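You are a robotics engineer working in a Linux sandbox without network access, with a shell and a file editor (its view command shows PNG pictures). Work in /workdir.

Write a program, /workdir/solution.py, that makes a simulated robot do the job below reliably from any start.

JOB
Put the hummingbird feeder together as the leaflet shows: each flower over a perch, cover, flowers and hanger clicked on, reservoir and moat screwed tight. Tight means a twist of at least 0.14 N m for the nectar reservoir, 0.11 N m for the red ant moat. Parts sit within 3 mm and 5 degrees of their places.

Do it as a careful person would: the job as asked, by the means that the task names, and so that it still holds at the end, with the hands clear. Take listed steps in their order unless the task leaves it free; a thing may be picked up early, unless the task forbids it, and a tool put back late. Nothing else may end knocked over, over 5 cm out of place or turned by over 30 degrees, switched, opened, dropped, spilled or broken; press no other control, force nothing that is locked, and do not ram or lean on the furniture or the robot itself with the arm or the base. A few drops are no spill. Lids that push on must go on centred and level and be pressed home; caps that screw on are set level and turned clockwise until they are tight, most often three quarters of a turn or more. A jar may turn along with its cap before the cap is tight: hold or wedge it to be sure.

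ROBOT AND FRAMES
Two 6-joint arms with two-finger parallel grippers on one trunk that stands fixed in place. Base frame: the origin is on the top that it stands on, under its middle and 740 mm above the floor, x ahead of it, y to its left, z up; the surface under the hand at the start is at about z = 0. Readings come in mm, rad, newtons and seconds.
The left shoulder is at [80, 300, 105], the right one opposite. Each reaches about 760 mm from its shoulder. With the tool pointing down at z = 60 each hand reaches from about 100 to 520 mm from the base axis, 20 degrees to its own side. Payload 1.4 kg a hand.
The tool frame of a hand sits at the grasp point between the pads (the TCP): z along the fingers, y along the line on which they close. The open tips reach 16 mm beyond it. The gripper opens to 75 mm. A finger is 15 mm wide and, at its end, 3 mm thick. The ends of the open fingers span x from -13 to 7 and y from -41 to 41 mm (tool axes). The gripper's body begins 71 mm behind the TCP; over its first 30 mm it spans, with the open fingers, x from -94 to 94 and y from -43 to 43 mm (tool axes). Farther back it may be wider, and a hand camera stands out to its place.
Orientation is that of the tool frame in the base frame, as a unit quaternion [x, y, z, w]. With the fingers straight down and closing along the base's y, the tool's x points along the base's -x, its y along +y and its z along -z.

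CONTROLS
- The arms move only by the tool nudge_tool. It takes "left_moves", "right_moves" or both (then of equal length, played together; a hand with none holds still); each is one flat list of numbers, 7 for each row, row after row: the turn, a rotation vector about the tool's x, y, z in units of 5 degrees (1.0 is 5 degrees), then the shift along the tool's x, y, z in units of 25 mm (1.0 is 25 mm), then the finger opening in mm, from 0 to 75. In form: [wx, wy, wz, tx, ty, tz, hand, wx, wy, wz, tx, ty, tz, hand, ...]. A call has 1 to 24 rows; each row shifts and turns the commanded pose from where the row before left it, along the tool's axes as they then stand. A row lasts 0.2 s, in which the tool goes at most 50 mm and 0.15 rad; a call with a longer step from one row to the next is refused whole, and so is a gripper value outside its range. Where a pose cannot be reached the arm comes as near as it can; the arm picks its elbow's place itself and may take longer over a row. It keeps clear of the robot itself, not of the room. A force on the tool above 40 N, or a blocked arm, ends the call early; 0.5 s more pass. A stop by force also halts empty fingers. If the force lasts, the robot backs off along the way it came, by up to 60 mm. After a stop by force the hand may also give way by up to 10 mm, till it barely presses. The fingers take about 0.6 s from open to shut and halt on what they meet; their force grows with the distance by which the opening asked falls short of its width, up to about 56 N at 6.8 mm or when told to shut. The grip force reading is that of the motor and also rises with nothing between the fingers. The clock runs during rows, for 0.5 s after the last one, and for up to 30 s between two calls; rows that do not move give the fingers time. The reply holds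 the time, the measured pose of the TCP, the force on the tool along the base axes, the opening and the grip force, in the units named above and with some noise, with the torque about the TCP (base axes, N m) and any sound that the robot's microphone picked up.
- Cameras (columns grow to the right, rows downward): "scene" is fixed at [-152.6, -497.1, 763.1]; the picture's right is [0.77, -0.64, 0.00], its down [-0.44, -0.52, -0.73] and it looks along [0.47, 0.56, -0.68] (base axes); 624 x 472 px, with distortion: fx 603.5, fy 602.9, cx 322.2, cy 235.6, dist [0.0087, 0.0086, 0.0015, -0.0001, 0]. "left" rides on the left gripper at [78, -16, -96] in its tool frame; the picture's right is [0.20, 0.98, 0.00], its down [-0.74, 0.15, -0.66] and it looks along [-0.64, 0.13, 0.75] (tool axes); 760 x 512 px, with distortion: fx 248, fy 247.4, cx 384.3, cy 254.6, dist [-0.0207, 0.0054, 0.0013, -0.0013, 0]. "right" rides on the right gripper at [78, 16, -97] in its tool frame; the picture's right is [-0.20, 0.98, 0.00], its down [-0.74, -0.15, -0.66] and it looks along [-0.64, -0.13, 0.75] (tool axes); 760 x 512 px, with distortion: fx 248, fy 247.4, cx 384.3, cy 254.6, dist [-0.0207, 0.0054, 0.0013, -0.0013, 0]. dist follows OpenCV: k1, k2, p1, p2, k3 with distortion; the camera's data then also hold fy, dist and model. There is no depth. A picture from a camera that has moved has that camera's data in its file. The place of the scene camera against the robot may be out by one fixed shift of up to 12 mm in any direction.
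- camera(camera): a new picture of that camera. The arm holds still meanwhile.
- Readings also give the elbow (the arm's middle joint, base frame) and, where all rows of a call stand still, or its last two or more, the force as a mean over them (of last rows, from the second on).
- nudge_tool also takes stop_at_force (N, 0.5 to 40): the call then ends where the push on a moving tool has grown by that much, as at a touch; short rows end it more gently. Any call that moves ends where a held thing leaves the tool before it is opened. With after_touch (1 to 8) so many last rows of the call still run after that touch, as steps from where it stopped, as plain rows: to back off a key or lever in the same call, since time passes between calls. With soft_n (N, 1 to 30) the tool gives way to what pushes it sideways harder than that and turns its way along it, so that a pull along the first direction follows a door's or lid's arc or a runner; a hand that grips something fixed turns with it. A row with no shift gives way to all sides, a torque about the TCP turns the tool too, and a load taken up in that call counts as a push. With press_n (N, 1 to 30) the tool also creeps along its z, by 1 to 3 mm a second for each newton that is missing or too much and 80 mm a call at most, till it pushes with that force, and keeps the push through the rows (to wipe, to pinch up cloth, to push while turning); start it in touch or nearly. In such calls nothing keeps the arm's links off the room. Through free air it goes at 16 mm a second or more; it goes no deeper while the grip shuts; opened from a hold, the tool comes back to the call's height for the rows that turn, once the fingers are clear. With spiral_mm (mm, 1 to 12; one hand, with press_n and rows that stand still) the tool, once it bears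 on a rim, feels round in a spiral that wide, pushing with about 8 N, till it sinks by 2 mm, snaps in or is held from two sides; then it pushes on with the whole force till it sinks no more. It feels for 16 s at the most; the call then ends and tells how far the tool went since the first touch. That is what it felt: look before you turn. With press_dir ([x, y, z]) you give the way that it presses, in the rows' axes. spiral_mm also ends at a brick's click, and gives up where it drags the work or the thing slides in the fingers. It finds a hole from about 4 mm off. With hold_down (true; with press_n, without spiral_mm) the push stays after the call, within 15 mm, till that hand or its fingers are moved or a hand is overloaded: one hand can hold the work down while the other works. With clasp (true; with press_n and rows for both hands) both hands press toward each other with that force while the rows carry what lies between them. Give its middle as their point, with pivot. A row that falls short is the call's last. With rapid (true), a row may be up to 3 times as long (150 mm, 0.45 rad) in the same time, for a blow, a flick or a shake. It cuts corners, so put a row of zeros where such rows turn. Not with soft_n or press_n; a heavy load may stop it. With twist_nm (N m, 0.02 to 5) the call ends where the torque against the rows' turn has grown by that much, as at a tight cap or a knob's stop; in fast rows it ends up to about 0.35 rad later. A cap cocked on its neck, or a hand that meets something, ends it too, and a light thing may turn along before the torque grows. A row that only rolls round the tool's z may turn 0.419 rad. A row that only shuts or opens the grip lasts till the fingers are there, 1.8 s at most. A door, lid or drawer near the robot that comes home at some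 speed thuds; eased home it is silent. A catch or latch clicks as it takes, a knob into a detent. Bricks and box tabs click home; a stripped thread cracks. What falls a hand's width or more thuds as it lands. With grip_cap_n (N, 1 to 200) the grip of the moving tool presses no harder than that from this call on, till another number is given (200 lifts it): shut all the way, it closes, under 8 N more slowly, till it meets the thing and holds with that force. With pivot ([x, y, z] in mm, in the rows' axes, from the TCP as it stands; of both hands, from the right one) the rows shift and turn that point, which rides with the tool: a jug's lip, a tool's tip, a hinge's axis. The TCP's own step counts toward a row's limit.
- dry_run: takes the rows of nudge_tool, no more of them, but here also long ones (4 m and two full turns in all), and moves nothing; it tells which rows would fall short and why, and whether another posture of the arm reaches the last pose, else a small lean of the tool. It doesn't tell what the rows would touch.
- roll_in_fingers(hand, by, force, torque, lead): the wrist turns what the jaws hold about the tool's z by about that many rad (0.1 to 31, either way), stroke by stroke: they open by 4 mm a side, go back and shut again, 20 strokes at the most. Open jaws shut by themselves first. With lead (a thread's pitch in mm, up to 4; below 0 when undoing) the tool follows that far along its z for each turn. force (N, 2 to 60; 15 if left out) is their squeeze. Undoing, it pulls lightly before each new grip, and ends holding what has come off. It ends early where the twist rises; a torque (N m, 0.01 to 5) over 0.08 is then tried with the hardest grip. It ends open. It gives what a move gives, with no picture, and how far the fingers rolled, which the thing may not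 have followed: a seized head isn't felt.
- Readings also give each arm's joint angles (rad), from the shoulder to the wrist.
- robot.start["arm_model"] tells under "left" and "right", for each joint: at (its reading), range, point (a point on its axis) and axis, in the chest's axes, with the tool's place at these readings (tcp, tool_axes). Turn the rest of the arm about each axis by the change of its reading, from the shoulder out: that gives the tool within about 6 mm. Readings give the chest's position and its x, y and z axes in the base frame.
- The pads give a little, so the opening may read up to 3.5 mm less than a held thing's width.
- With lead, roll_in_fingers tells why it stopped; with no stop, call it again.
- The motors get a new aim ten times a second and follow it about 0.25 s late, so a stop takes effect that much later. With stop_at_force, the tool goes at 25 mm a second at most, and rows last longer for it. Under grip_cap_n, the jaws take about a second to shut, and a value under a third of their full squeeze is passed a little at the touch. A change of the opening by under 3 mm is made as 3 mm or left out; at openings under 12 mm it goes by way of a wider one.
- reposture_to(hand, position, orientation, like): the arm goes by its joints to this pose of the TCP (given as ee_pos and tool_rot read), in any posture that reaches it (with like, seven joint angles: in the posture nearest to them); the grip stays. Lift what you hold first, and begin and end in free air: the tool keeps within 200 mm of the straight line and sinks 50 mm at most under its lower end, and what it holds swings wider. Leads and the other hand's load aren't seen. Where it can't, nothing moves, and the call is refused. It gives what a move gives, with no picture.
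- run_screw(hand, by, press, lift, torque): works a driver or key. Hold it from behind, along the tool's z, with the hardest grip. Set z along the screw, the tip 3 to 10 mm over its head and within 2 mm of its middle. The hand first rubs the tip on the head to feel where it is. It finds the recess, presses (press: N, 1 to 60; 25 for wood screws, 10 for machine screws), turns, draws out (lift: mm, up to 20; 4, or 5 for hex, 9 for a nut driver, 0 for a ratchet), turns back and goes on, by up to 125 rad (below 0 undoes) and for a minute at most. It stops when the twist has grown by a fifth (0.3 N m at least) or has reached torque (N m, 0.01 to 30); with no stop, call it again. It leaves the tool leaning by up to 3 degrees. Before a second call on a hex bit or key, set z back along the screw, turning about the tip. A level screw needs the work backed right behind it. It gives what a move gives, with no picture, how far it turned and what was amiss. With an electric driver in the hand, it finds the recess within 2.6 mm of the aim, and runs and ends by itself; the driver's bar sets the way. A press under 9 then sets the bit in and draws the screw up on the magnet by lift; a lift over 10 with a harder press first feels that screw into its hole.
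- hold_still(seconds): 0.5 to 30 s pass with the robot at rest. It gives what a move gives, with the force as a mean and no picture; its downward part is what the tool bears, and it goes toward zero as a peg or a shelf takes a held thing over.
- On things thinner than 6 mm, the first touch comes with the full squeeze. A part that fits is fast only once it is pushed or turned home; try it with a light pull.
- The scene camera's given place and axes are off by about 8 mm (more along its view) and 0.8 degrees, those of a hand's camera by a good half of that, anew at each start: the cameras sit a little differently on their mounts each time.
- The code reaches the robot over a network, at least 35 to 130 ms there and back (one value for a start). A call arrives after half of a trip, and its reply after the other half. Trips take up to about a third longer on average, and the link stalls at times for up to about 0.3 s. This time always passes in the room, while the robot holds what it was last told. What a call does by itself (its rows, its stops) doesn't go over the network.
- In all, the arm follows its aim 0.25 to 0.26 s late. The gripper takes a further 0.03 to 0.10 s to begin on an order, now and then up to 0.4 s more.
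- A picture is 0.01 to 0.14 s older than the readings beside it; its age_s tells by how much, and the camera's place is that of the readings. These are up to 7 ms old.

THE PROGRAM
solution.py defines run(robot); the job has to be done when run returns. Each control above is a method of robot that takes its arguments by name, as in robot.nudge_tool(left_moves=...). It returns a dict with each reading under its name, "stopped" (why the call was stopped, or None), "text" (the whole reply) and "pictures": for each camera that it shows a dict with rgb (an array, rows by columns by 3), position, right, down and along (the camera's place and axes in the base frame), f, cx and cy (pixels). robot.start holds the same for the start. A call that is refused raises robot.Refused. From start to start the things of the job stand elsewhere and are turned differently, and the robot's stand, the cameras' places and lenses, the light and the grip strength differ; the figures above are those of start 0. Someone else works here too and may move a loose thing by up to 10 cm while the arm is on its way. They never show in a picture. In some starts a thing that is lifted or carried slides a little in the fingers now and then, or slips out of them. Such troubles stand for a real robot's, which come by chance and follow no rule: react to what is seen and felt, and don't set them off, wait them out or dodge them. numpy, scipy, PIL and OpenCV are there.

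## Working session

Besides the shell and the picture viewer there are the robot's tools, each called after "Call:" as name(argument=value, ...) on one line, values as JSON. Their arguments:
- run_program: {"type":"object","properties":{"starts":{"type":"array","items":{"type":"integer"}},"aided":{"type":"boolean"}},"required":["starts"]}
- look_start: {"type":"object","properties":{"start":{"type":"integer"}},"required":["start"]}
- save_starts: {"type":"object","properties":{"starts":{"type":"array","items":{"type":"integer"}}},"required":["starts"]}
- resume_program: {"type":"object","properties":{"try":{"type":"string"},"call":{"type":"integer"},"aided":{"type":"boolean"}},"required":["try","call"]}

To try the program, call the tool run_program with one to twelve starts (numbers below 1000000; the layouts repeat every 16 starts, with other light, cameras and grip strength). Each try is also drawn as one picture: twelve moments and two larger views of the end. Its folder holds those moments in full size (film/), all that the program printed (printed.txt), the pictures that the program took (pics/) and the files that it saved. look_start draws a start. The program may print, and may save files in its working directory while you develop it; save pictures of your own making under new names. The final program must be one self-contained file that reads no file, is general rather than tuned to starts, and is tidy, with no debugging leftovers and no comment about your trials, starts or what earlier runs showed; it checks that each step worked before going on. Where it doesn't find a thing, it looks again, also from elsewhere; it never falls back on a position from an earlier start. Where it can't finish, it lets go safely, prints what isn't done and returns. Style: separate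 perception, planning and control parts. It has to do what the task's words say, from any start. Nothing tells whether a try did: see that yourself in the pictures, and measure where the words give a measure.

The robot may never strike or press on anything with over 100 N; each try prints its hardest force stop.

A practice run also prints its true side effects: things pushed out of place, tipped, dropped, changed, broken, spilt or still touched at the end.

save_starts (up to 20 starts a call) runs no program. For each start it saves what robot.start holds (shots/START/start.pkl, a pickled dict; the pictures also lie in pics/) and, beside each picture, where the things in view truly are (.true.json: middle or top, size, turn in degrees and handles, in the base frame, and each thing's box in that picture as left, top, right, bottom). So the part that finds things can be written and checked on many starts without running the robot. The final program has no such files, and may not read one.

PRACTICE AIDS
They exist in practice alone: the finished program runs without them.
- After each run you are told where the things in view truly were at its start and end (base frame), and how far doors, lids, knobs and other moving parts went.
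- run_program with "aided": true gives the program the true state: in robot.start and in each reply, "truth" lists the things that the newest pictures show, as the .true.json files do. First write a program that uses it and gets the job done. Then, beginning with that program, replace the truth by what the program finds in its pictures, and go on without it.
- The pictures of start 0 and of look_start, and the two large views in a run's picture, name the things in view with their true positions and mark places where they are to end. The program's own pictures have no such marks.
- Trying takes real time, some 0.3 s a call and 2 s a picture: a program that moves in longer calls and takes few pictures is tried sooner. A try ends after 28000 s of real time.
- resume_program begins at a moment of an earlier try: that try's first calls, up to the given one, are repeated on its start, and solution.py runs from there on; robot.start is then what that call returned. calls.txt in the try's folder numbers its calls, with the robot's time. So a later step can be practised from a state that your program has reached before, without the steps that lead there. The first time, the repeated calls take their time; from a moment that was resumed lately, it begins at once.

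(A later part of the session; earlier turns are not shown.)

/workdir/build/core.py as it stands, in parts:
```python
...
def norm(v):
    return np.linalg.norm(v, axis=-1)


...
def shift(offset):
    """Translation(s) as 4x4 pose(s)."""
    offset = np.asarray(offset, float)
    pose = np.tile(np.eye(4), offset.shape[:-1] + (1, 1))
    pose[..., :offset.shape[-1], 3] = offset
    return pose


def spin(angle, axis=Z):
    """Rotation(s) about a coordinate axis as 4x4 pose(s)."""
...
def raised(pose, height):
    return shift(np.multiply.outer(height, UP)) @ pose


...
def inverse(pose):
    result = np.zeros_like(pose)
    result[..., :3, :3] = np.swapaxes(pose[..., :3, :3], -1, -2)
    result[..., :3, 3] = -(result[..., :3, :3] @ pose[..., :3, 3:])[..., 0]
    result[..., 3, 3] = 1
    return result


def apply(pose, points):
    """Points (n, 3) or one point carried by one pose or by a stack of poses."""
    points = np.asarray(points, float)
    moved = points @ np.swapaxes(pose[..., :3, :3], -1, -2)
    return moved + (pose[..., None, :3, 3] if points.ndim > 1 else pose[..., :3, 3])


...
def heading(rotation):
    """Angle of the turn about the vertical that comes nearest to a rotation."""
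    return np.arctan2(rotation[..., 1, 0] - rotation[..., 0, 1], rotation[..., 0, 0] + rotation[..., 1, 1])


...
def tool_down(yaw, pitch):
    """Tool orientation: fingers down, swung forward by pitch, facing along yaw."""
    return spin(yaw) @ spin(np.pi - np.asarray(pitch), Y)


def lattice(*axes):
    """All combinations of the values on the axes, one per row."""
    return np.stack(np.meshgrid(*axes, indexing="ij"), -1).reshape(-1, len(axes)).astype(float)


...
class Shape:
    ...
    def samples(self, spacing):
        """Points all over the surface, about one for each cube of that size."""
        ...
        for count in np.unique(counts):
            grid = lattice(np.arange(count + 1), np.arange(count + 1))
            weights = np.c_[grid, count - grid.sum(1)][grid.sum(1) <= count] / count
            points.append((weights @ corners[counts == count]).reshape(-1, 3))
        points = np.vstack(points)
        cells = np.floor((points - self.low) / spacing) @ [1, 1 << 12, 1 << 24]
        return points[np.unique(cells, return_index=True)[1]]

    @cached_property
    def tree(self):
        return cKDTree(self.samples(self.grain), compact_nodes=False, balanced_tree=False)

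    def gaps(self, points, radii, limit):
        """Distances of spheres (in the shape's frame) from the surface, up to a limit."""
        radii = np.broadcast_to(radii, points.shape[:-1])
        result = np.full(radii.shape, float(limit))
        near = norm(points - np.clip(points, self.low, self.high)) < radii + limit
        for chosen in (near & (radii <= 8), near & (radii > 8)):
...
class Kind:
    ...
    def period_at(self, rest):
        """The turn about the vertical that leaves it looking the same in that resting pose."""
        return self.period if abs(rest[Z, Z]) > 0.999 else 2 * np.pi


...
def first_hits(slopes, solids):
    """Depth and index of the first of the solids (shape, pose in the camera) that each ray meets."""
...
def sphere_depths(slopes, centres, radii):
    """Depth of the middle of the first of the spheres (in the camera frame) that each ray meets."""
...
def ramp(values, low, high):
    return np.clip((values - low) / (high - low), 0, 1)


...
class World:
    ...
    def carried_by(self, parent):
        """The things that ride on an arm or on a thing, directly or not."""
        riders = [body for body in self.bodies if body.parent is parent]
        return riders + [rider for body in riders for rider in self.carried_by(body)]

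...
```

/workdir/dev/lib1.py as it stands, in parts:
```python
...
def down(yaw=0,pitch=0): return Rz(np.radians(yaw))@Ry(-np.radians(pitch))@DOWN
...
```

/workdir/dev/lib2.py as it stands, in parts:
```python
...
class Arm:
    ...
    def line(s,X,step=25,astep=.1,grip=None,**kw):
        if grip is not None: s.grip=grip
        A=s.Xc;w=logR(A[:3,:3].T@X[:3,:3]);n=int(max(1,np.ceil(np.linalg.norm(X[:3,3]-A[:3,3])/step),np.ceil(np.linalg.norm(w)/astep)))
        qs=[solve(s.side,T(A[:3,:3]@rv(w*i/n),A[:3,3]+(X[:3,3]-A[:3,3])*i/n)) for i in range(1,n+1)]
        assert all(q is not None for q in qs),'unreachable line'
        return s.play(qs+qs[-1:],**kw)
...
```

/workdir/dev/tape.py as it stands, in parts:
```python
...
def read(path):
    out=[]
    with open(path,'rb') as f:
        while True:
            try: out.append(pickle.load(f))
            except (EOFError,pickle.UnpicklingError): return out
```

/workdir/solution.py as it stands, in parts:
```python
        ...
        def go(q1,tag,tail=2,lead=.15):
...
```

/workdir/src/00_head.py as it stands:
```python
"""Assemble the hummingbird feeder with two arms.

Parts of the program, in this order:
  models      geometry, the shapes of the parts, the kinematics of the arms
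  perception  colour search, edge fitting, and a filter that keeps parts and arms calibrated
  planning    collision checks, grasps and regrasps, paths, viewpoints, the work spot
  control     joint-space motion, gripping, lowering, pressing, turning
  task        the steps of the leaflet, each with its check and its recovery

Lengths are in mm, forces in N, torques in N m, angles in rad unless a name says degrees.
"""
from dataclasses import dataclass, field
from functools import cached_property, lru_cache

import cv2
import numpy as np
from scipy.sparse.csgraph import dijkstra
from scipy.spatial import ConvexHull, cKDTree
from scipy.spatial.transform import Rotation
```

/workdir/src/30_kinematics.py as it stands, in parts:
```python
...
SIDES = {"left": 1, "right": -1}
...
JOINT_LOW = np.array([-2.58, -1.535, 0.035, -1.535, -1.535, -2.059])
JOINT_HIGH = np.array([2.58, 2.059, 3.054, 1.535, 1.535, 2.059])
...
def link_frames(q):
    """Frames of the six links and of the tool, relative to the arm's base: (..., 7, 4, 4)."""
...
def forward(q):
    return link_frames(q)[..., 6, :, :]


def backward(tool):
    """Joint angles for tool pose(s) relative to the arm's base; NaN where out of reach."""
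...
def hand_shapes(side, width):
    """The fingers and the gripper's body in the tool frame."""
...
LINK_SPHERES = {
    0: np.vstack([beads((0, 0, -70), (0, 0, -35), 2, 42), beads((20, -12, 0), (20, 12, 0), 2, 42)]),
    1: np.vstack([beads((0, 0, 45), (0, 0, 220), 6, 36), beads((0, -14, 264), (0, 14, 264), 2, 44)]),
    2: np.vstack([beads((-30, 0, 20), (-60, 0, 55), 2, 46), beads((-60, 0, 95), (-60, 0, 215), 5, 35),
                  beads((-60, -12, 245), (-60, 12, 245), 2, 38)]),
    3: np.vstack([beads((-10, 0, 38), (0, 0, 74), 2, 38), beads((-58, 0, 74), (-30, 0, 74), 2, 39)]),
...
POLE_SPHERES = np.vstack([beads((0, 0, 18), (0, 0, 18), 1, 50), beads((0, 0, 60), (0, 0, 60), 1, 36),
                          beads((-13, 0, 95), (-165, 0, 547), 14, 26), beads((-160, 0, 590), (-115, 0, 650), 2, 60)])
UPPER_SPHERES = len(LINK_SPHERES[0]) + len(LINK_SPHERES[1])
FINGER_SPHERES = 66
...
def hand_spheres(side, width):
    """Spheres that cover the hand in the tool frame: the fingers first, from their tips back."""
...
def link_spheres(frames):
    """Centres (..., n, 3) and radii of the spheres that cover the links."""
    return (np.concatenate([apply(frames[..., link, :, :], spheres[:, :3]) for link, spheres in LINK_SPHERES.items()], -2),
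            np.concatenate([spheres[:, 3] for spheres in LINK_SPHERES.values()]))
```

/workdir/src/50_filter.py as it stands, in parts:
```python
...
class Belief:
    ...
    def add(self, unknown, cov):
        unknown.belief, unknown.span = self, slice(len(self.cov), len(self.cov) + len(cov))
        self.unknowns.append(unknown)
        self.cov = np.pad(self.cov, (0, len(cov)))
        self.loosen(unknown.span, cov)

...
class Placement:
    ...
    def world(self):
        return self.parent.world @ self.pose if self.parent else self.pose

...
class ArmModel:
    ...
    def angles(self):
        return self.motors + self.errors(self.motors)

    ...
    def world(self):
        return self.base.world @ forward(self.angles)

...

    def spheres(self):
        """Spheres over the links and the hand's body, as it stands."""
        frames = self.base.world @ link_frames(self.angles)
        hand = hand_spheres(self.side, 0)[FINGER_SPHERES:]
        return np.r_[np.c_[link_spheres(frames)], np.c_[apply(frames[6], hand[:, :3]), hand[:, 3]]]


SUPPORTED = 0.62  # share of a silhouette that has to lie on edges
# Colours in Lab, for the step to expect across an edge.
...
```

```bash
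cd /workdir; cat > src/60_room.py <<'E'
# ======================================================================================
# Planning: clearance, paths and viewpoints
# ======================================================================================

ROOMY = 40.0  # a gap this wide is as good as any
JOINT_REACH = np.array([400, 400, 330, 240, 190, 100])  # how far the hand moves for a radian of each joint
PARKED = backward(shift([205, 0, 185]) @ tool_down(0, 15 * DEG))


def other_side(side):
    return "right" if side == "left" else "left"


class Cluster:
    """Spheres that stand still, as an obstacle."""

    def __init__(self, spheres):
        self.centres, self.radii = spheres[:, :3], spheres[:, 3]
        self.low, self.high = (self.centres - spheres[:, 3:]).min(0), (self.centres + spheres[:, 3:]).max(0)

    def gaps(self, points, radii, limit):
        radii = np.broadcast_to(radii, points.shape[:-1])
        result = np.full(radii.shape, float(limit))
        near = norm(points - np.clip(points, self.low, self.high)) < radii + limit
        result[near] = (cdist(points[near], self.centres) - self.radii).min(1) - radii[near]
        return result


@dataclass
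class Clearance:
    """Gaps between an arm and its surroundings, one row for each posture."""
    things: np.ndarray
    robot: np.ndarray
    table: np.ndarray
    overhang: np.ndarray  # how far the arm stands out of the space that is known to have no walls

    @property
    def least(self):
        return np.c_[self.things, self.robot, self.table].min(1)


class Room:
    """What one arm can reach and what it has to keep clear of."""
    ROBOT_MARGIN, JOINT_MARGIN = 12, 1.5 * DEG

    def __init__(self, world, side, without=(), other_parked=False):
        self.side, self.arm, self.floor = side, world.arms[side], world.floor
        self.base, carried = self.arm.base.world, world.carried_by(self.arm)
        self.things = [body for body in world.bodies if body not in carried and body not in without]
        self.load = np.zeros((0, 4))
        for body in carried:
            if body not in without:
                points = body.kind.shape.samples(max(4, body.kind.shape.radius // 7))
                self.load = np.r_[self.load, np.c_[apply(inverse(self.arm.world) @ body.world, points),
                                                   np.ones(len(points))]]
        other = world.arms[other_side(side)]
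        self.clusters = [Cluster(POLE_SPHERES), Cluster(other.spheres(PARKED if other_parked else None, fingers=True))]
        errors = self.arm.errors(self.arm.angles)
        self.low, self.high = JOINT_LOW + errors.clip(min=0), JOINT_HIGH + errors.clip(max=0)

    def reach(self, tools):
        """Joint angles for tool poses, and by how much they stay within their ranges (below 0: not at all)."""
        q = backward(inverse(self.base) @ tools)
        return q, np.nan_to_num(np.minimum(q - self.low, self.high - q).min(-1) - self.JOINT_MARGIN, nan=-1)

    def clearance(self, q, opening):
        frames = self.base @ link_frames(q)
        links, link_radii = link_spheres(frames)
        hand = np.r_[hand_spheres(self.side, round(opening)), self.load]
        centres = np.concatenate([links[:, BASE_SPHERES:], apply(frames[:, 6], hand[:, :3])], 1)
        radii = np.r_[link_radii[BASE_SPHERES:], hand[:, 3]]
        bottoms = centres[..., Z] - radii
        things = np.full((len(q), len(self.things)), ROOMY)
        for column, body in enumerate(self.things):
            shape, middle = body.kind.shape, body.middle
            rows, spheres = np.nonzero(abs(centres[..., X] - middle[X]) < radii + shape.radius + ROOMY)
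            near = norm(centres[rows, spheres] - middle) < radii[spheres] + shape.radius + ROOMY
            rows, spheres = rows[near], spheres[near]
            gaps = shape.gaps(apply(inverse(body.world), centres[rows, spheres]), radii[spheres], ROOMY)
            np.minimum.at(things[:, column], rows, gaps)
        robot = [cluster.gaps(centres, radii, ROOMY + self.ROBOT_MARGIN).min(1) for cluster in self.clusters]
        outer = np.unique(np.r_[np.arange(0, len(hand), 7), np.flatnonzero(hand[:, 3] > 8)]) - len(hand)
        robot.append((norm(centres[:, outer, None] - links[:, None, :UPPER_SPHERES]) - radii[outer, None]
                      - link_radii[:UPPER_SPHERES]).min((1, 2)))
        robot = (np.min(robot, 0) - self.ROBOT_MARGIN).clip(max=ROOMY)
        bulky = radii > 8
        overhang = (self.floor.beyond(centres[:, bulky]) + radii[bulky]).max(1).clip(0)
        return Clearance(things, robot, bottoms.min(1), overhang)


def densified(start, end, step):
    return np.linspace(start, end, int(norm((end - start) * JOINT_REACH) / step) + 2)


def waypoints(room, start, goal, random):
    """Postures that a path may pass: above and behind both ends, and at random between them."""
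    ends = room.base @ forward(np.array([start, goal]))
    escapes = [shift(distance * direction / norm(direction)) @ tool for tool in ends for distance in (30, 65, 110)
               for direction in (UP, 0.2 * UP - tool[:3, Z], 1.2 * UP - tool[:3, Z])]
    count = 70
    blends = start + random.uniform(-0.1, 1.1, (count, 1)) * (goal - start)
    lifted = shift(random.normal(0, 35, (count, 3)) + random.uniform(30, 170, (count, 1)) * UP) @ forward(blends)
    drawn_in = (spin(blends[:, 0]) @ shift(random.uniform([160, 0, 110], [360, 0, 320], (count, 3)))
                @ tool_down(0, random.uniform(0, 1, count)))
    q = backward(np.concatenate([inverse(room.base) @ escapes, lifted, drawn_in]))
    q[-count:, 4:] = blends[:, 4:] * random.uniform(0, 1, (count, 2))
    return np.clip(q[np.isfinite(q).all(1)], room.low + room.JOINT_MARGIN, room.high - room.JOINT_MARGIN)


def find_path(room, goal, opening, random):
    """A path of joint angles to the goal and the gap all along it, or None. Loads are carried low."""
    def judge(q):
        clearance = room.clearance(q, opening)
        crowding = 0.5 * (ROOMY / clearance.least.clip(1, ROOMY) - 1) ** 2
        height = ramp(clearance.table, 55, 250) * (len(room.load) > 0)
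        return clearance.least, 1 + crowding + (clearance.overhang / 15) ** 2 + 2 * height
    nodes = np.r_[[room.arm.angles, goal], waypoints(room, room.arm.angles, goal, random)]
    gaps, rates = judge(nodes)
    if gaps[1] < -1:
        return None
    narrowest = min(5, gaps[:2].min() - 2)
    usable = (gaps > max(narrowest, 5)) | (np.arange(len(nodes)) < 2)
    nodes, rates = nodes[usable], np.r_[1, 1, rates[usable][2:]]
    costs = 25 + cdist(nodes * JOINT_REACH, nodes * JOINT_REACH) * np.minimum(rates, rates[:, None])
    checked, best, least = {}, None, np.inf
    for _ in range(120):
        totals, previous = dijkstra(costs, indices=0, return_predecessors=True)
        if totals[1] >= 0.85 * least:
            break
        legs, node = [], 1
        while node:
            legs.insert(0, (previous[node], node))
            node = previous[node]
        for a, b in legs:
            if (a, b) not in checked:
                q = densified(nodes[a], nodes[b], 7)
                gaps, rates = judge(q)
                checked[a, b], checked[b, a] = (q, gaps), (q[::-1], gaps[::-1])
                length = norm((nodes[b] - nodes[a]) * JOINT_REACH)
                costs[a, b] = costs[b, a] = 25 + length * rates.mean() if gaps.min() >= narrowest else np.inf
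        total = sum(costs[leg] for leg in legs)
        if total < least:
            best, least = legs, total
    if best is None:
        return None
    return tuple(np.concatenate([checked[leg][part][k > 0:] for k, leg in enumerate(best)]) for part in (0, 1))


def way_out(room, opening, distance):
    """The tool pose to which the open hand best draws back in a straight line."""
    tool, shares = room.arm.world, np.linspace(0, 1, 9)
    options = []
    for upward, backward_, sunk in ((1, 0, 0), (1, 0.6, 0), (0.5, 1, 0), (0, 1, 0), (-0.25, 1, 0), (0, 1, 1)):
        direction = upward * UP - backward_ * tool[:3, Z] * [1, 1, 1 - sunk] + 1e-6
        tools = shift(np.outer(shares, distance * direction / norm(direction))) @ tool
        q, spare = room.reach(tools)
        count = max(1, int(np.cumprod(spare > -room.JOINT_MARGIN / 2).sum()))
        clearance = room.clearance(np.nan_to_num(q[:count]), opening)
        gaps = clearance.least
        options.append((3 * min(gaps.min() - gaps[0], 0) + min(gaps[-1], 20) + count + 2 * upward
                        - clearance.overhang[-1] / 4, tools[count - 1]))
    return max(options, key=lambda option: option[0])[1]


def viewpoints(world, side, points, weights, distances, subjects=(), shunned=()):
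    """Postures from which the hand's camera sees the weighted points well, best first.

    The subjects are the things that the points belong to; shunned are camera places that didn't help.
    """
    room, mount, random, count = Room(world, side), world.cameras[side].pose, world.random, 2500
    weights = weights / weights.sum()
    aims = points[random.choice(len(points), count, p=weights)]
    outward = np.arctan2(*(aims - room.base[:3, 3])[:, 1::-1].T)
    turns = tool_down(outward + random.uniform(-1.8, 1.8, count), random.uniform(-0.5, 1.4, count))
    rays = random.uniform([-0.7, -0.75, 1], [0.7, -0.3, 1], (count, 3))
    offsets = rays / norm(rays)[:, None] * random.uniform(*distances, (count, 1))
    tools = shift(aims - (turns @ mount @ shift(offsets))[:, :3, 3]) @ turns
    q, spare = room.reach(tools)
    usable = np.flatnonzero((spare > 0.05) & (tools[:, Z, 3] > 70))[:600]
    q, cameras = q[usable], tools[usable] @ mount
    clearance, local = room.clearance(q, room.arm.width), apply(inverse(cameras), points)
    slopes = local[..., :2] / local[..., 2:].clip(1)
    framed = (abs(slopes[..., X]) < 1.25) & (abs(slopes[..., Y] + 0.52) < 0.4)
    steep = ramp((cameras[:, None, Z, 3] - points[:, Z] / 2) / norm(local), 0, 0.5)
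    worth = weights * framed * steep * (distances[0] / norm(local)).clip(max=1) ** 0.7
    costs = (clearance.overhang / 60 + 0.02 * norm(q - room.arm.angles) + 1 - ramp(clearance.least, 20, ROOMY)
             + sum(0.4 * ramp(-norm(cameras[:, :3, 3] - eye), -110, 0) for eye in shunned))
    values = np.where(clearance.least > 20, worth.sum(1) - costs, -np.inf)
    best = [index for index in np.argsort(-values)[:24] if np.isfinite(values[index])]
    other = world.arms[other_side(side)]
    spheres = np.r_[POLE_SPHERES, other.spheres()]
    solids = [(body.kind.shape, body.world) for body in world.bodies if body not in subjects]
    solids.append((hand_shapes(other.side, round(max(other.width, 1), 1))[0], other.world))
    for index in best:
        to_camera = inverse(cameras[index])
        depths = np.minimum(first_hits(slopes[index], [(shape, to_camera @ pose) for shape, pose in solids])[0],
                            sphere_depths(slopes[index], apply(to_camera, spheres[:, :3]), spheres[:, 3]))
        values[index] = worth[index] @ (depths > local[index, :, Z] - 3) - costs[index]
    return [(values[index], q[index]) for index in sorted(best, key=lambda index: -values[index])[:3]]
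E
cat > src/65_grasps.py <<'E'
# ======================================================================================
# Planning: grasps, regrasps and the work spot
# ======================================================================================

BEARINGS = np.arange(24) * 15 * DEG
FEEDER_RADIUS = 122


@dataclass(frozen=True)
class Grip:
    """A way to hold a part: by a round stretch of it, from any bearing and at various pitches."""
    kind: Kind
    height: float    # where on the part's axis the pads close
    depth: float     # the same point along the tool's z
    width: float
    opening: float
    force: float
    pitches: tuple   # degrees between the tool and the part's axis

    @lru_cache(maxsize=None)
    def grasps(self, side):
        """Tool poses in the part's frame, by bearing and pitch, and which of them touch the part only there."""
        poses = (shift(self.height * UP) @ tool_down(BEARINGS[:, None], np.array(self.pitches) * DEG)
                 @ shift(-self.depth * UP))
        clear = np.ones(poses.shape[:2], bool)
        for opening in (self.opening, self.width + 7):
            hand = hand_spheres(side, round(opening))
            points = apply(poses.reshape(-1, 4, 4), hand[:, :3])
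            clear &= (self.kind.shape.gaps(points, hand[:, 3], 3).min(1) > 1.2).reshape(clear.shape)
        return poses, clear


FROM_ABOVE = (-30, -20, -10, 0, 10, 20, 28, 36, 43, 49)
GRIPS = {grip.kind: grip for grip in (
    Grip(BASIN, 15.5, 8, 10, 32, 45, FROM_ABOVE),
    Grip(BAFFLE, 14, 8, 20.6, 40, 35, FROM_ABOVE),
    Grip(COVER, 23, 8, 37.6, 58, 45, FROM_ABOVE),
    Grip(PERCH, 13, 8, 15.6, 32, 30, FROM_ABOVE),
    Grip(FLOWER, 18, 8, 26.7, 44, 40, FROM_ABOVE),
    Grip(RESERVOIR, 92, 1, 58, 75, 25, (50, 58, 66, 74, 82, 90, 105, 120, 135)),
    Grip(MOAT, 13, 7, 49, 68, 25, FROM_ABOVE),
    Grip(HANGER, 12.5, 7.5, 16.8, 38, 25, (60, 68, 76, 84, 92, 104, 116, 128, 140)))}
# The grips for screwing or pressing a part that stands on the feeder.
TOP_GRIPS = {grip.kind: grip for grip in (
    GRIPS[COVER], GRIPS[FLOWER],
    Grip(RESERVOIR, 108, 2, 58, 75, 22, (5, 10, 15, 20, 25, 30)),
    Grip(MOAT, 14, 6, 49, 75, 22, (20, 24, 28, 32, 36, 42)),
    Grip(HANGER, 14.5, 8, 16.8, 38, 35, (20, 24, 28, 32, 36, 42)))}


def equivalents(pose, period):
    """The pose with all the turns about its own z that look the same."""
    return pose[..., None, :, :] @ spin(BEARINGS[::max(1, round(period / BEARINGS[1]))])


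def nearest_equivalent(pose, like, period):
    turn = heading(inverse(pose) @ like)
    return pose @ spin(np.round(turn / period) * period if period else turn)


def is_loose(body):
    """Whether it is a part that lies about and may be put elsewhere."""
    return body.kind in PARTS and body.kind is not BASIN and not body.parent


class Bench:
    """Rates tool poses for one arm; lower is better, and infinite is impossible."""
    BLOCKED = 7

    def __init__(self, world, side, body, opening, fixed=()):
        self.room = Room(world, side, without=[body, *world.carried_by(body)], other_parked=True)
        self.opening = opening
        self.loose = np.array([is_loose(thing) and thing not in fixed for thing in self.room.things], bool)

    def costs(self, tools, lift, allowed=True, collisions=True):
        """Cost of having the open hand at each pose and `lift` above it."""
        hand = hand_spheres(self.room.side, round(self.opening))
        result = np.full(tools.shape[:-2], np.inf)
        usable = allowed & (tools[..., Z, Z] < 0.1)
        usable[usable] = (tools[usable][:, Z] @ np.c_[hand[:, :3], np.ones(len(hand))].T
                          > 1.3 * hand[:, 3] + 1).all(1)
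        q, spare = self.room.reach(np.stack([tools[usable], raised(tools[usable], lift)]))
        reached = spare.min(0) > 0
        usable[usable], q, spare = reached, q[:, reached], spare.min(0)[reached]
        tilts = np.arccos(-tools[usable][:, Z, Z].clip(-1, 1))
        costs = 0.8 * ramp(-spare, -0.3, 0) ** 2 + 0.6 * tilts ** 2 + 2 * tools[usable][:, Z, Y] ** 2
        costs += 0.5 * ramp(-q[0, :, 2], -0.9, -0.4)
        if collisions and len(costs):
            low, high = (self.room.clearance(angles, self.opening) for angles in q)
            gaps, robot = np.minimum(low.things, high.things), np.minimum(low.robot, high.robot)
            costs += np.where(gaps > 2, 1.2 * ramp(-gaps, -14, -2) ** 2, np.where(self.loose, self.BLOCKED, np.inf)).sum(1)
            costs += np.where(robot > 2, ramp(-robot, -25, -2) ** 2, np.inf) + high.overhang / 20
        result[usable] = costs
        return result

    def blockers(self, tool, lift):
        q = self.room.reach(np.stack([tool, raised(tool, lift)]))[0]
        gaps = self.room.clearance(q, self.opening).things.min(0)
        return [thing for thing, gap in zip(self.room.things, gaps) if gap <= 2]


def crowding(world, body, pose, margin):
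    """The things on the table that would be too near to a part at that pose."""
    points = apply(pose, body.kind.shape.samples(5))
    return [thing for thing in world.bodies if thing is not body and not thing.parent and thing is not world.feeder
            and thing.kind.shape.gaps(apply(inverse(thing.world), points), 0, margin).min() < margin]


def free_spots(world, body, keep_clear, count=14):
    """Places on the table, well apart, where a part can be put down. keep_clear lists (centre, radius)."""
    radius = body.kind.shape.radius
    spots = lattice(np.arange(110, 500, 20), np.arange(-460, 461, 20), [12])
    gaps = np.minimum(Cluster(POLE_SPHERES).gaps(spots, radius + 20, ROOMY), 20 - radius - world.floor.beyond(spots))
    for thing in world.bodies:
        if thing is not body:
            gaps = np.minimum(gaps, thing.kind.shape.gaps(apply(inverse(thing.world), spots), radius, ROOMY))
    for centre, keep in keep_clear:
        gaps = np.minimum(gaps, norm(spots[:, :2] - centre[:2]) - radius - keep + 18)
    reaches = np.array([norm(spots - arm.base.world[:3, 3]) for arm in world.arms.values()])
    values = np.where((gaps > 18) & (reaches.min(0) > 110 + radius),
                      gaps / ROOMY - ramp(reaches.min(0), 330, 520) - 0.5 * ramp(reaches.max(0), 450, 600), -np.inf)
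    chosen = []
    while len(chosen) < count and np.isfinite(values.max()):
        chosen.append(spots[values.argmax(), :2])
        values[norm(spots[:, :2] - chosen[-1]) < 55] = -np.inf
    return np.reshape(chosen, (-1, 2))


def resting_poses(kind, spots):
    """The poses in which a part can be laid down at the spots."""
    return np.reshape([shift(spot) @ spin(yaw) @ rest for spot in spots for rest in kind.rests
                       for yaw in np.arange(0, max(kind.period_at(rest), 1e-3), 30 * DEG)], (-1, 4, 4))


@dataclass
class Goals:
    """Where a part is to go."""
    poses: np.ndarray
    costs: np.ndarray = 0.0
    lift: float = 30               # the height from which it is lowered there
    steepness: float = np.pi       # the most that the tool may lean there
    keep_clear: tuple = ()         # circles (centre, radius) in which it is not put down on the way


@dataclass
class Move:
    """A tool pose at which to take a part or to let it go."""
    side: str
    tool: np.ndarray
    lift: float
    cost: float
    blockers: list
    goal: int = None


class Router:
    """Finds the hands, grasps and stopovers on the table by which a part gets to one of its goals."""
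    STOPOVER = 1.6

    def __init__(self, world, body, goals, fixed=()):
        self.world, self.body, self.goals, self.grip = world, body, goals, GRIPS[body.kind]
        self.benches = {side: Bench(world, side, body, self.grip.opening, fixed) for side in SIDES}
        self.crowds = [crowding(world, body, pose, 8) for pose in goals.poses]
        self.goal_costs = goals.costs + np.array([
            sum(Bench.BLOCKED if is_loose(thing) and thing not in fixed else np.inf for thing in crowd)
            for crowd in self.crowds])
        self.checked = set()

    def grasp_costs(self, poses, lift, steepness=np.pi, collisions=True):
        """Costs by pose, hand, bearing and pitch."""
        costs = []
        for side, bench in self.benches.items():
            grasps, clear = self.grip.grasps(side)
            tools = poses[:, None, None] @ grasps
            costs.append(bench.costs(tools, lift, clear & (tools[..., Z, Z] <= -np.cos(steepness)), collisions))
        return np.stack(costs, 1)

    def pooled(self, costs):
        """Gives each grasp the least cost of those that hold the part in a way that looks the same."""
        step = max(1, round(self.body.kind.period / BEARINGS[1]))
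        alike = costs.reshape(*costs.shape[:-2], -1, step, costs.shape[-1])
        return np.broadcast_to(alike.min(-3, keepdims=True), alike.shape).reshape(costs.shape)

    def lift_from(self, pose, tools):
        """How high the fingers have to go to be clear above the part."""
        tips = apply(tools, [0, 0, 16])[..., Z]
        return np.clip(apply(pose, self.body.kind.shape.vertices)[:, Z].max() + 16 - tips, 30, 60)

    @cached_property
    def finishing(self):
        """Costs by goal, hand, bearing and pitch of setting the part in its place."""
        costs = self.grasp_costs(self.goals.poses, self.goals.lift, self.goals.steepness)
        return self.pooled(costs) + self.goal_costs[:, None, None, None]

    @cached_property
    def stopovers(self):
        return resting_poses(self.body.kind, free_spots(self.world, self.body, self.goals.keep_clear))

    @cached_property
    def handling(self):
        """Costs of the grasps at the stopovers. Collisions are looked into only where it matters."""
        return self.pooled(self.grasp_costs(self.stopovers, 35, collisions=False))

    def onward(self):
        """For each stopover, the cost of getting on from there."""
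        holding = self.finishing.min(0)
        for _ in range(3):
            resting = (self.handling + holding).min((1, 2, 3)) + self.STOPOVER
            holding = np.minimum(holding, (self.handling + resting[:, None, None, None]).min(0))
        return resting

    def best_stopover(self, arrival, limit):
        """The stopover with the least cost of arriving (a function) and getting on, if that is under a limit."""
        while limit > self.STOPOVER + 0.6 and len(self.stopovers):
            totals = arrival() + self.onward()
            best = totals.argmin()
            if totals[best] >= limit:
                break
            if best in self.checked:
                return best, totals[best]
            self.checked.add(best)
            self.handling[best] = self.pooled(self.grasp_costs(self.stopovers[best][None], 35))[0]
        return None, limit

    def pick(self, shunned=()):
        """The grasp with which to take the part where it lies, or None. Shunned tool poses didn't work."""
        pose, sides = self.body.world, list(SIDES)
        tools = pose @ self.grip.grasps(sides[0])[0]
        lift = float(self.lift_from(pose, apply(pose, self.grip.height * UP) + self.grip.depth * UP @ np.eye(3)
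                                    if False else shift(apply(pose, self.grip.height * UP)) @ tool_down(0, 0)
                                    @ shift(-self.grip.depth * UP)))
        taking = self.grasp_costs(pose[None], lift)[0]
        for side, tool in shunned:
            taking[sides.index(side)] += 1.5 * (norm((tools - tool)[..., :3, :3].reshape(*tools.shape[:2], 9)) < 0.6) \
                * (norm(tools[..., :3, 3] - tool[:3, 3]) < 30)
        direct = taking + self.finishing
        stopover, cost = self.best_stopover(lambda: (taking + self.handling).min((1, 2, 3)), direct.min())
        if not np.isfinite(cost):
            return None
        totals = direct if stopover is None else (taking + self.handling[stopover])[None]
        goal, hand, bearing, pitch = np.unravel_index(totals.argmin(), totals.shape)
        bench, tool = self.benches[sides[hand]], tools[bearing, pitch]
        blockers = bench.blockers(tool, lift)
        if stopover is None:
            blockers += self.finish(sides[hand], inverse(pose) @ tool).blockers
        return Move(sides[hand], tool, lift, cost, blockers)

    def finish(self, side, grasp):
        """The best way to set the part on a goal with the grasp that it has."""
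        bench, tools = self.benches[side], equivalents(self.goals.poses, self.body.kind.period) @ grasp
        costs = bench.costs(tools, self.goals.lift, tools[..., Z, Z] <= -np.cos(self.goals.steepness + 4 * DEG))
        costs += self.goal_costs[:, None]
        best = np.unravel_index(costs.argmin(), costs.shape)
        blockers = bench.blockers(tools[best], self.goals.lift) + self.crowds[best[0]] if costs[best] < np.inf else []
        return Move(side, tools[best], self.goals.lift, costs[best], blockers, best[0])

    def place(self):
        """Where to bring the part that is in a hand: to a goal, or else to a stopover. None if nowhere."""
        side, grasp = self.body.parent.side, inverse(self.body.pose)
        direct = self.finish(side, grasp)
        if not direct.blockers and direct.cost < self.STOPOVER + 2:
            return direct
        tools = equivalents(self.stopovers, self.body.kind.period) @ grasp
        costs = self.benches[side].costs(tools, 35)
        costs[costs > Bench.BLOCKED] = np.inf
        stopover, cost = self.best_stopover(lambda: costs.min(1), np.inf if direct.blockers else direct.cost)
        if stopover is None and (direct.blockers or cost == np.inf):
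            stopover = costs.min(1).argmin() if np.isfinite(costs).any() else None
            return None if stopover is None else Move(side, tools[stopover, costs[stopover].argmin()], 35, cost, [])
        return direct if stopover is None else Move(side, tools[stopover, costs[stopover].argmin()], 35, cost, [])


def top_grasp_costs(world, body, pose):
    """Tool poses for screwing or pressing a part at a pose on the feeder, and their costs, for each hand."""
    grip, result = TOP_GRIPS[body.kind], {}
    for side in SIDES:
        grasps, clear = grip.grasps(side)
        tools = pose[..., None, None, :, :] @ grasps
        bench = Bench(world, side, body, grip.opening, fixed=world.bodies)
        result[side] = tools, bench.costs(tools, 6, clear & (tools[..., Z, Z] < -np.cos(43 * DEG)))
    return result


def plan_press(world, body, pose):
    """The hand and the tool pose with which to press a part home, or None."""
    options = [(costs.min(), side, tools[np.unravel_index(costs.argmin(), costs.shape)])
               for side, (tools, costs) in top_grasp_costs(world, body, pose).items()]
    cost, side, tool = min(options, key=lambda option: option[0])
    return Move(side, tool, 6, cost, []) if np.isfinite(cost) else None


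def plan_stroke(world, body, pose):
    """The hand and the tool pose from which a part can be turned farthest clockwise, and how far; or None."""
    best, most = None, 0
    for side, (tools, costs) in top_grasp_costs(world, body, pose).items():
        for first, pitch in np.argwhere(costs < 3):
            run = costs[(first - np.arange(10)) % len(BEARINGS), pitch]
            count = int(np.cumprod(run < 3).sum())
            value = count - 1 - 3 * run[:count].mean()
            if count > 2 and (best is None or value > most):
                best, most = (Move(side, tools[first, pitch], 6, 0, []), (count - 1) * BEARINGS[1]), value
    return best


def choose_site(world, basin):
    """A pose for the basin where both arms work well and few things have to be put aside."""
    places = lattice(np.arange(225, 380, 5), np.arange(-130, 131, 5), [12])
    costs = ((places[:, X] - 285) / 45) ** 2 + (places[:, Y] / 65) ** 2
    for body in world.bodies:
        if body.root is not basin:
            gaps = body.kind.shape.gaps(apply(inverse(body.world), places), 0, 200)
            if body.kind in PARTS:
                costs += 0.7 * ramp(-gaps, -110, -100) + 0.4 * ramp(-gaps, -145, -110)
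            else:
                costs += (ramp(-gaps, -FEEDER_RADIUS - (60 if body.kind is LEAFLET else 35), -FEEDER_RADIUS) * 4) ** 2
    return shift(places[costs.argmin(), :2]) @ spin(QUARTER / 2)
E
python3 - <<'E'
p='/workdir/src/65_grasps.py';s=open(p).read()
a=s.index("    def lift_from(self");b=s.index("    @cached_property\n    def finishing")
s=s[:a]+s[b:]
a=s.index("        lift = float(self.lift_from");b=s.index("        taking = self.grasp_costs")
s=s[:a]+"""        tips = apply(pose, self.grip.height * UP)[Z] + self.grip.depth - 16
        lift = np.clip(apply(pose, self.body.kind.shape.vertices)[:, Z].max() + 18 - tips, 32, 60)
"""+s[b:]
open(p,'w').write(s)
p='/workdir/src/30_kinematics.py';s=open(p).read()
s=s.replace("UPPER_SPHERES = len(LINK_SPHERES[0]) + len(LINK_SPHERES[1])","BASE_SPHERES = len(LINK_SPHERES[0])\nUPPER_SPHERES = BASE_SPHERES + len(LINK_SPHERES[1])");open(p,'w').write(s)
p='/workdir/src/00_head.py';s=open(p).read()
s=s.replace("from scipy.spatial.transform","from scipy.spatial.distance import cdist\nfrom scipy.spatial.transform");open(p,'w').write(s)
p='/workdir/src/50_filter.py';s=open(p).read()
a=s.index("    def spheres(self):");b=s.index("SUPPORTED =")
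s=s[:a]+'''    def spheres(self, angles=None, fingers=False):
        """Spheres over the links and the hand, as the arm stands or at other angles."""
        frames = self.base.world @ link_frames(self.angles if angles is None else angles)
        hand = hand_spheres(self.side, round(self.width))[0 if fingers else FINGER_SPHERES:]
        return np.r_[np.c_[link_spheres(frames)], np.c_[apply(frames[6], hand[:, :3]), hand[:, 3]]]


'''+s[b:];open(p,'w').write(s)
E
```

```text
(no output)
```

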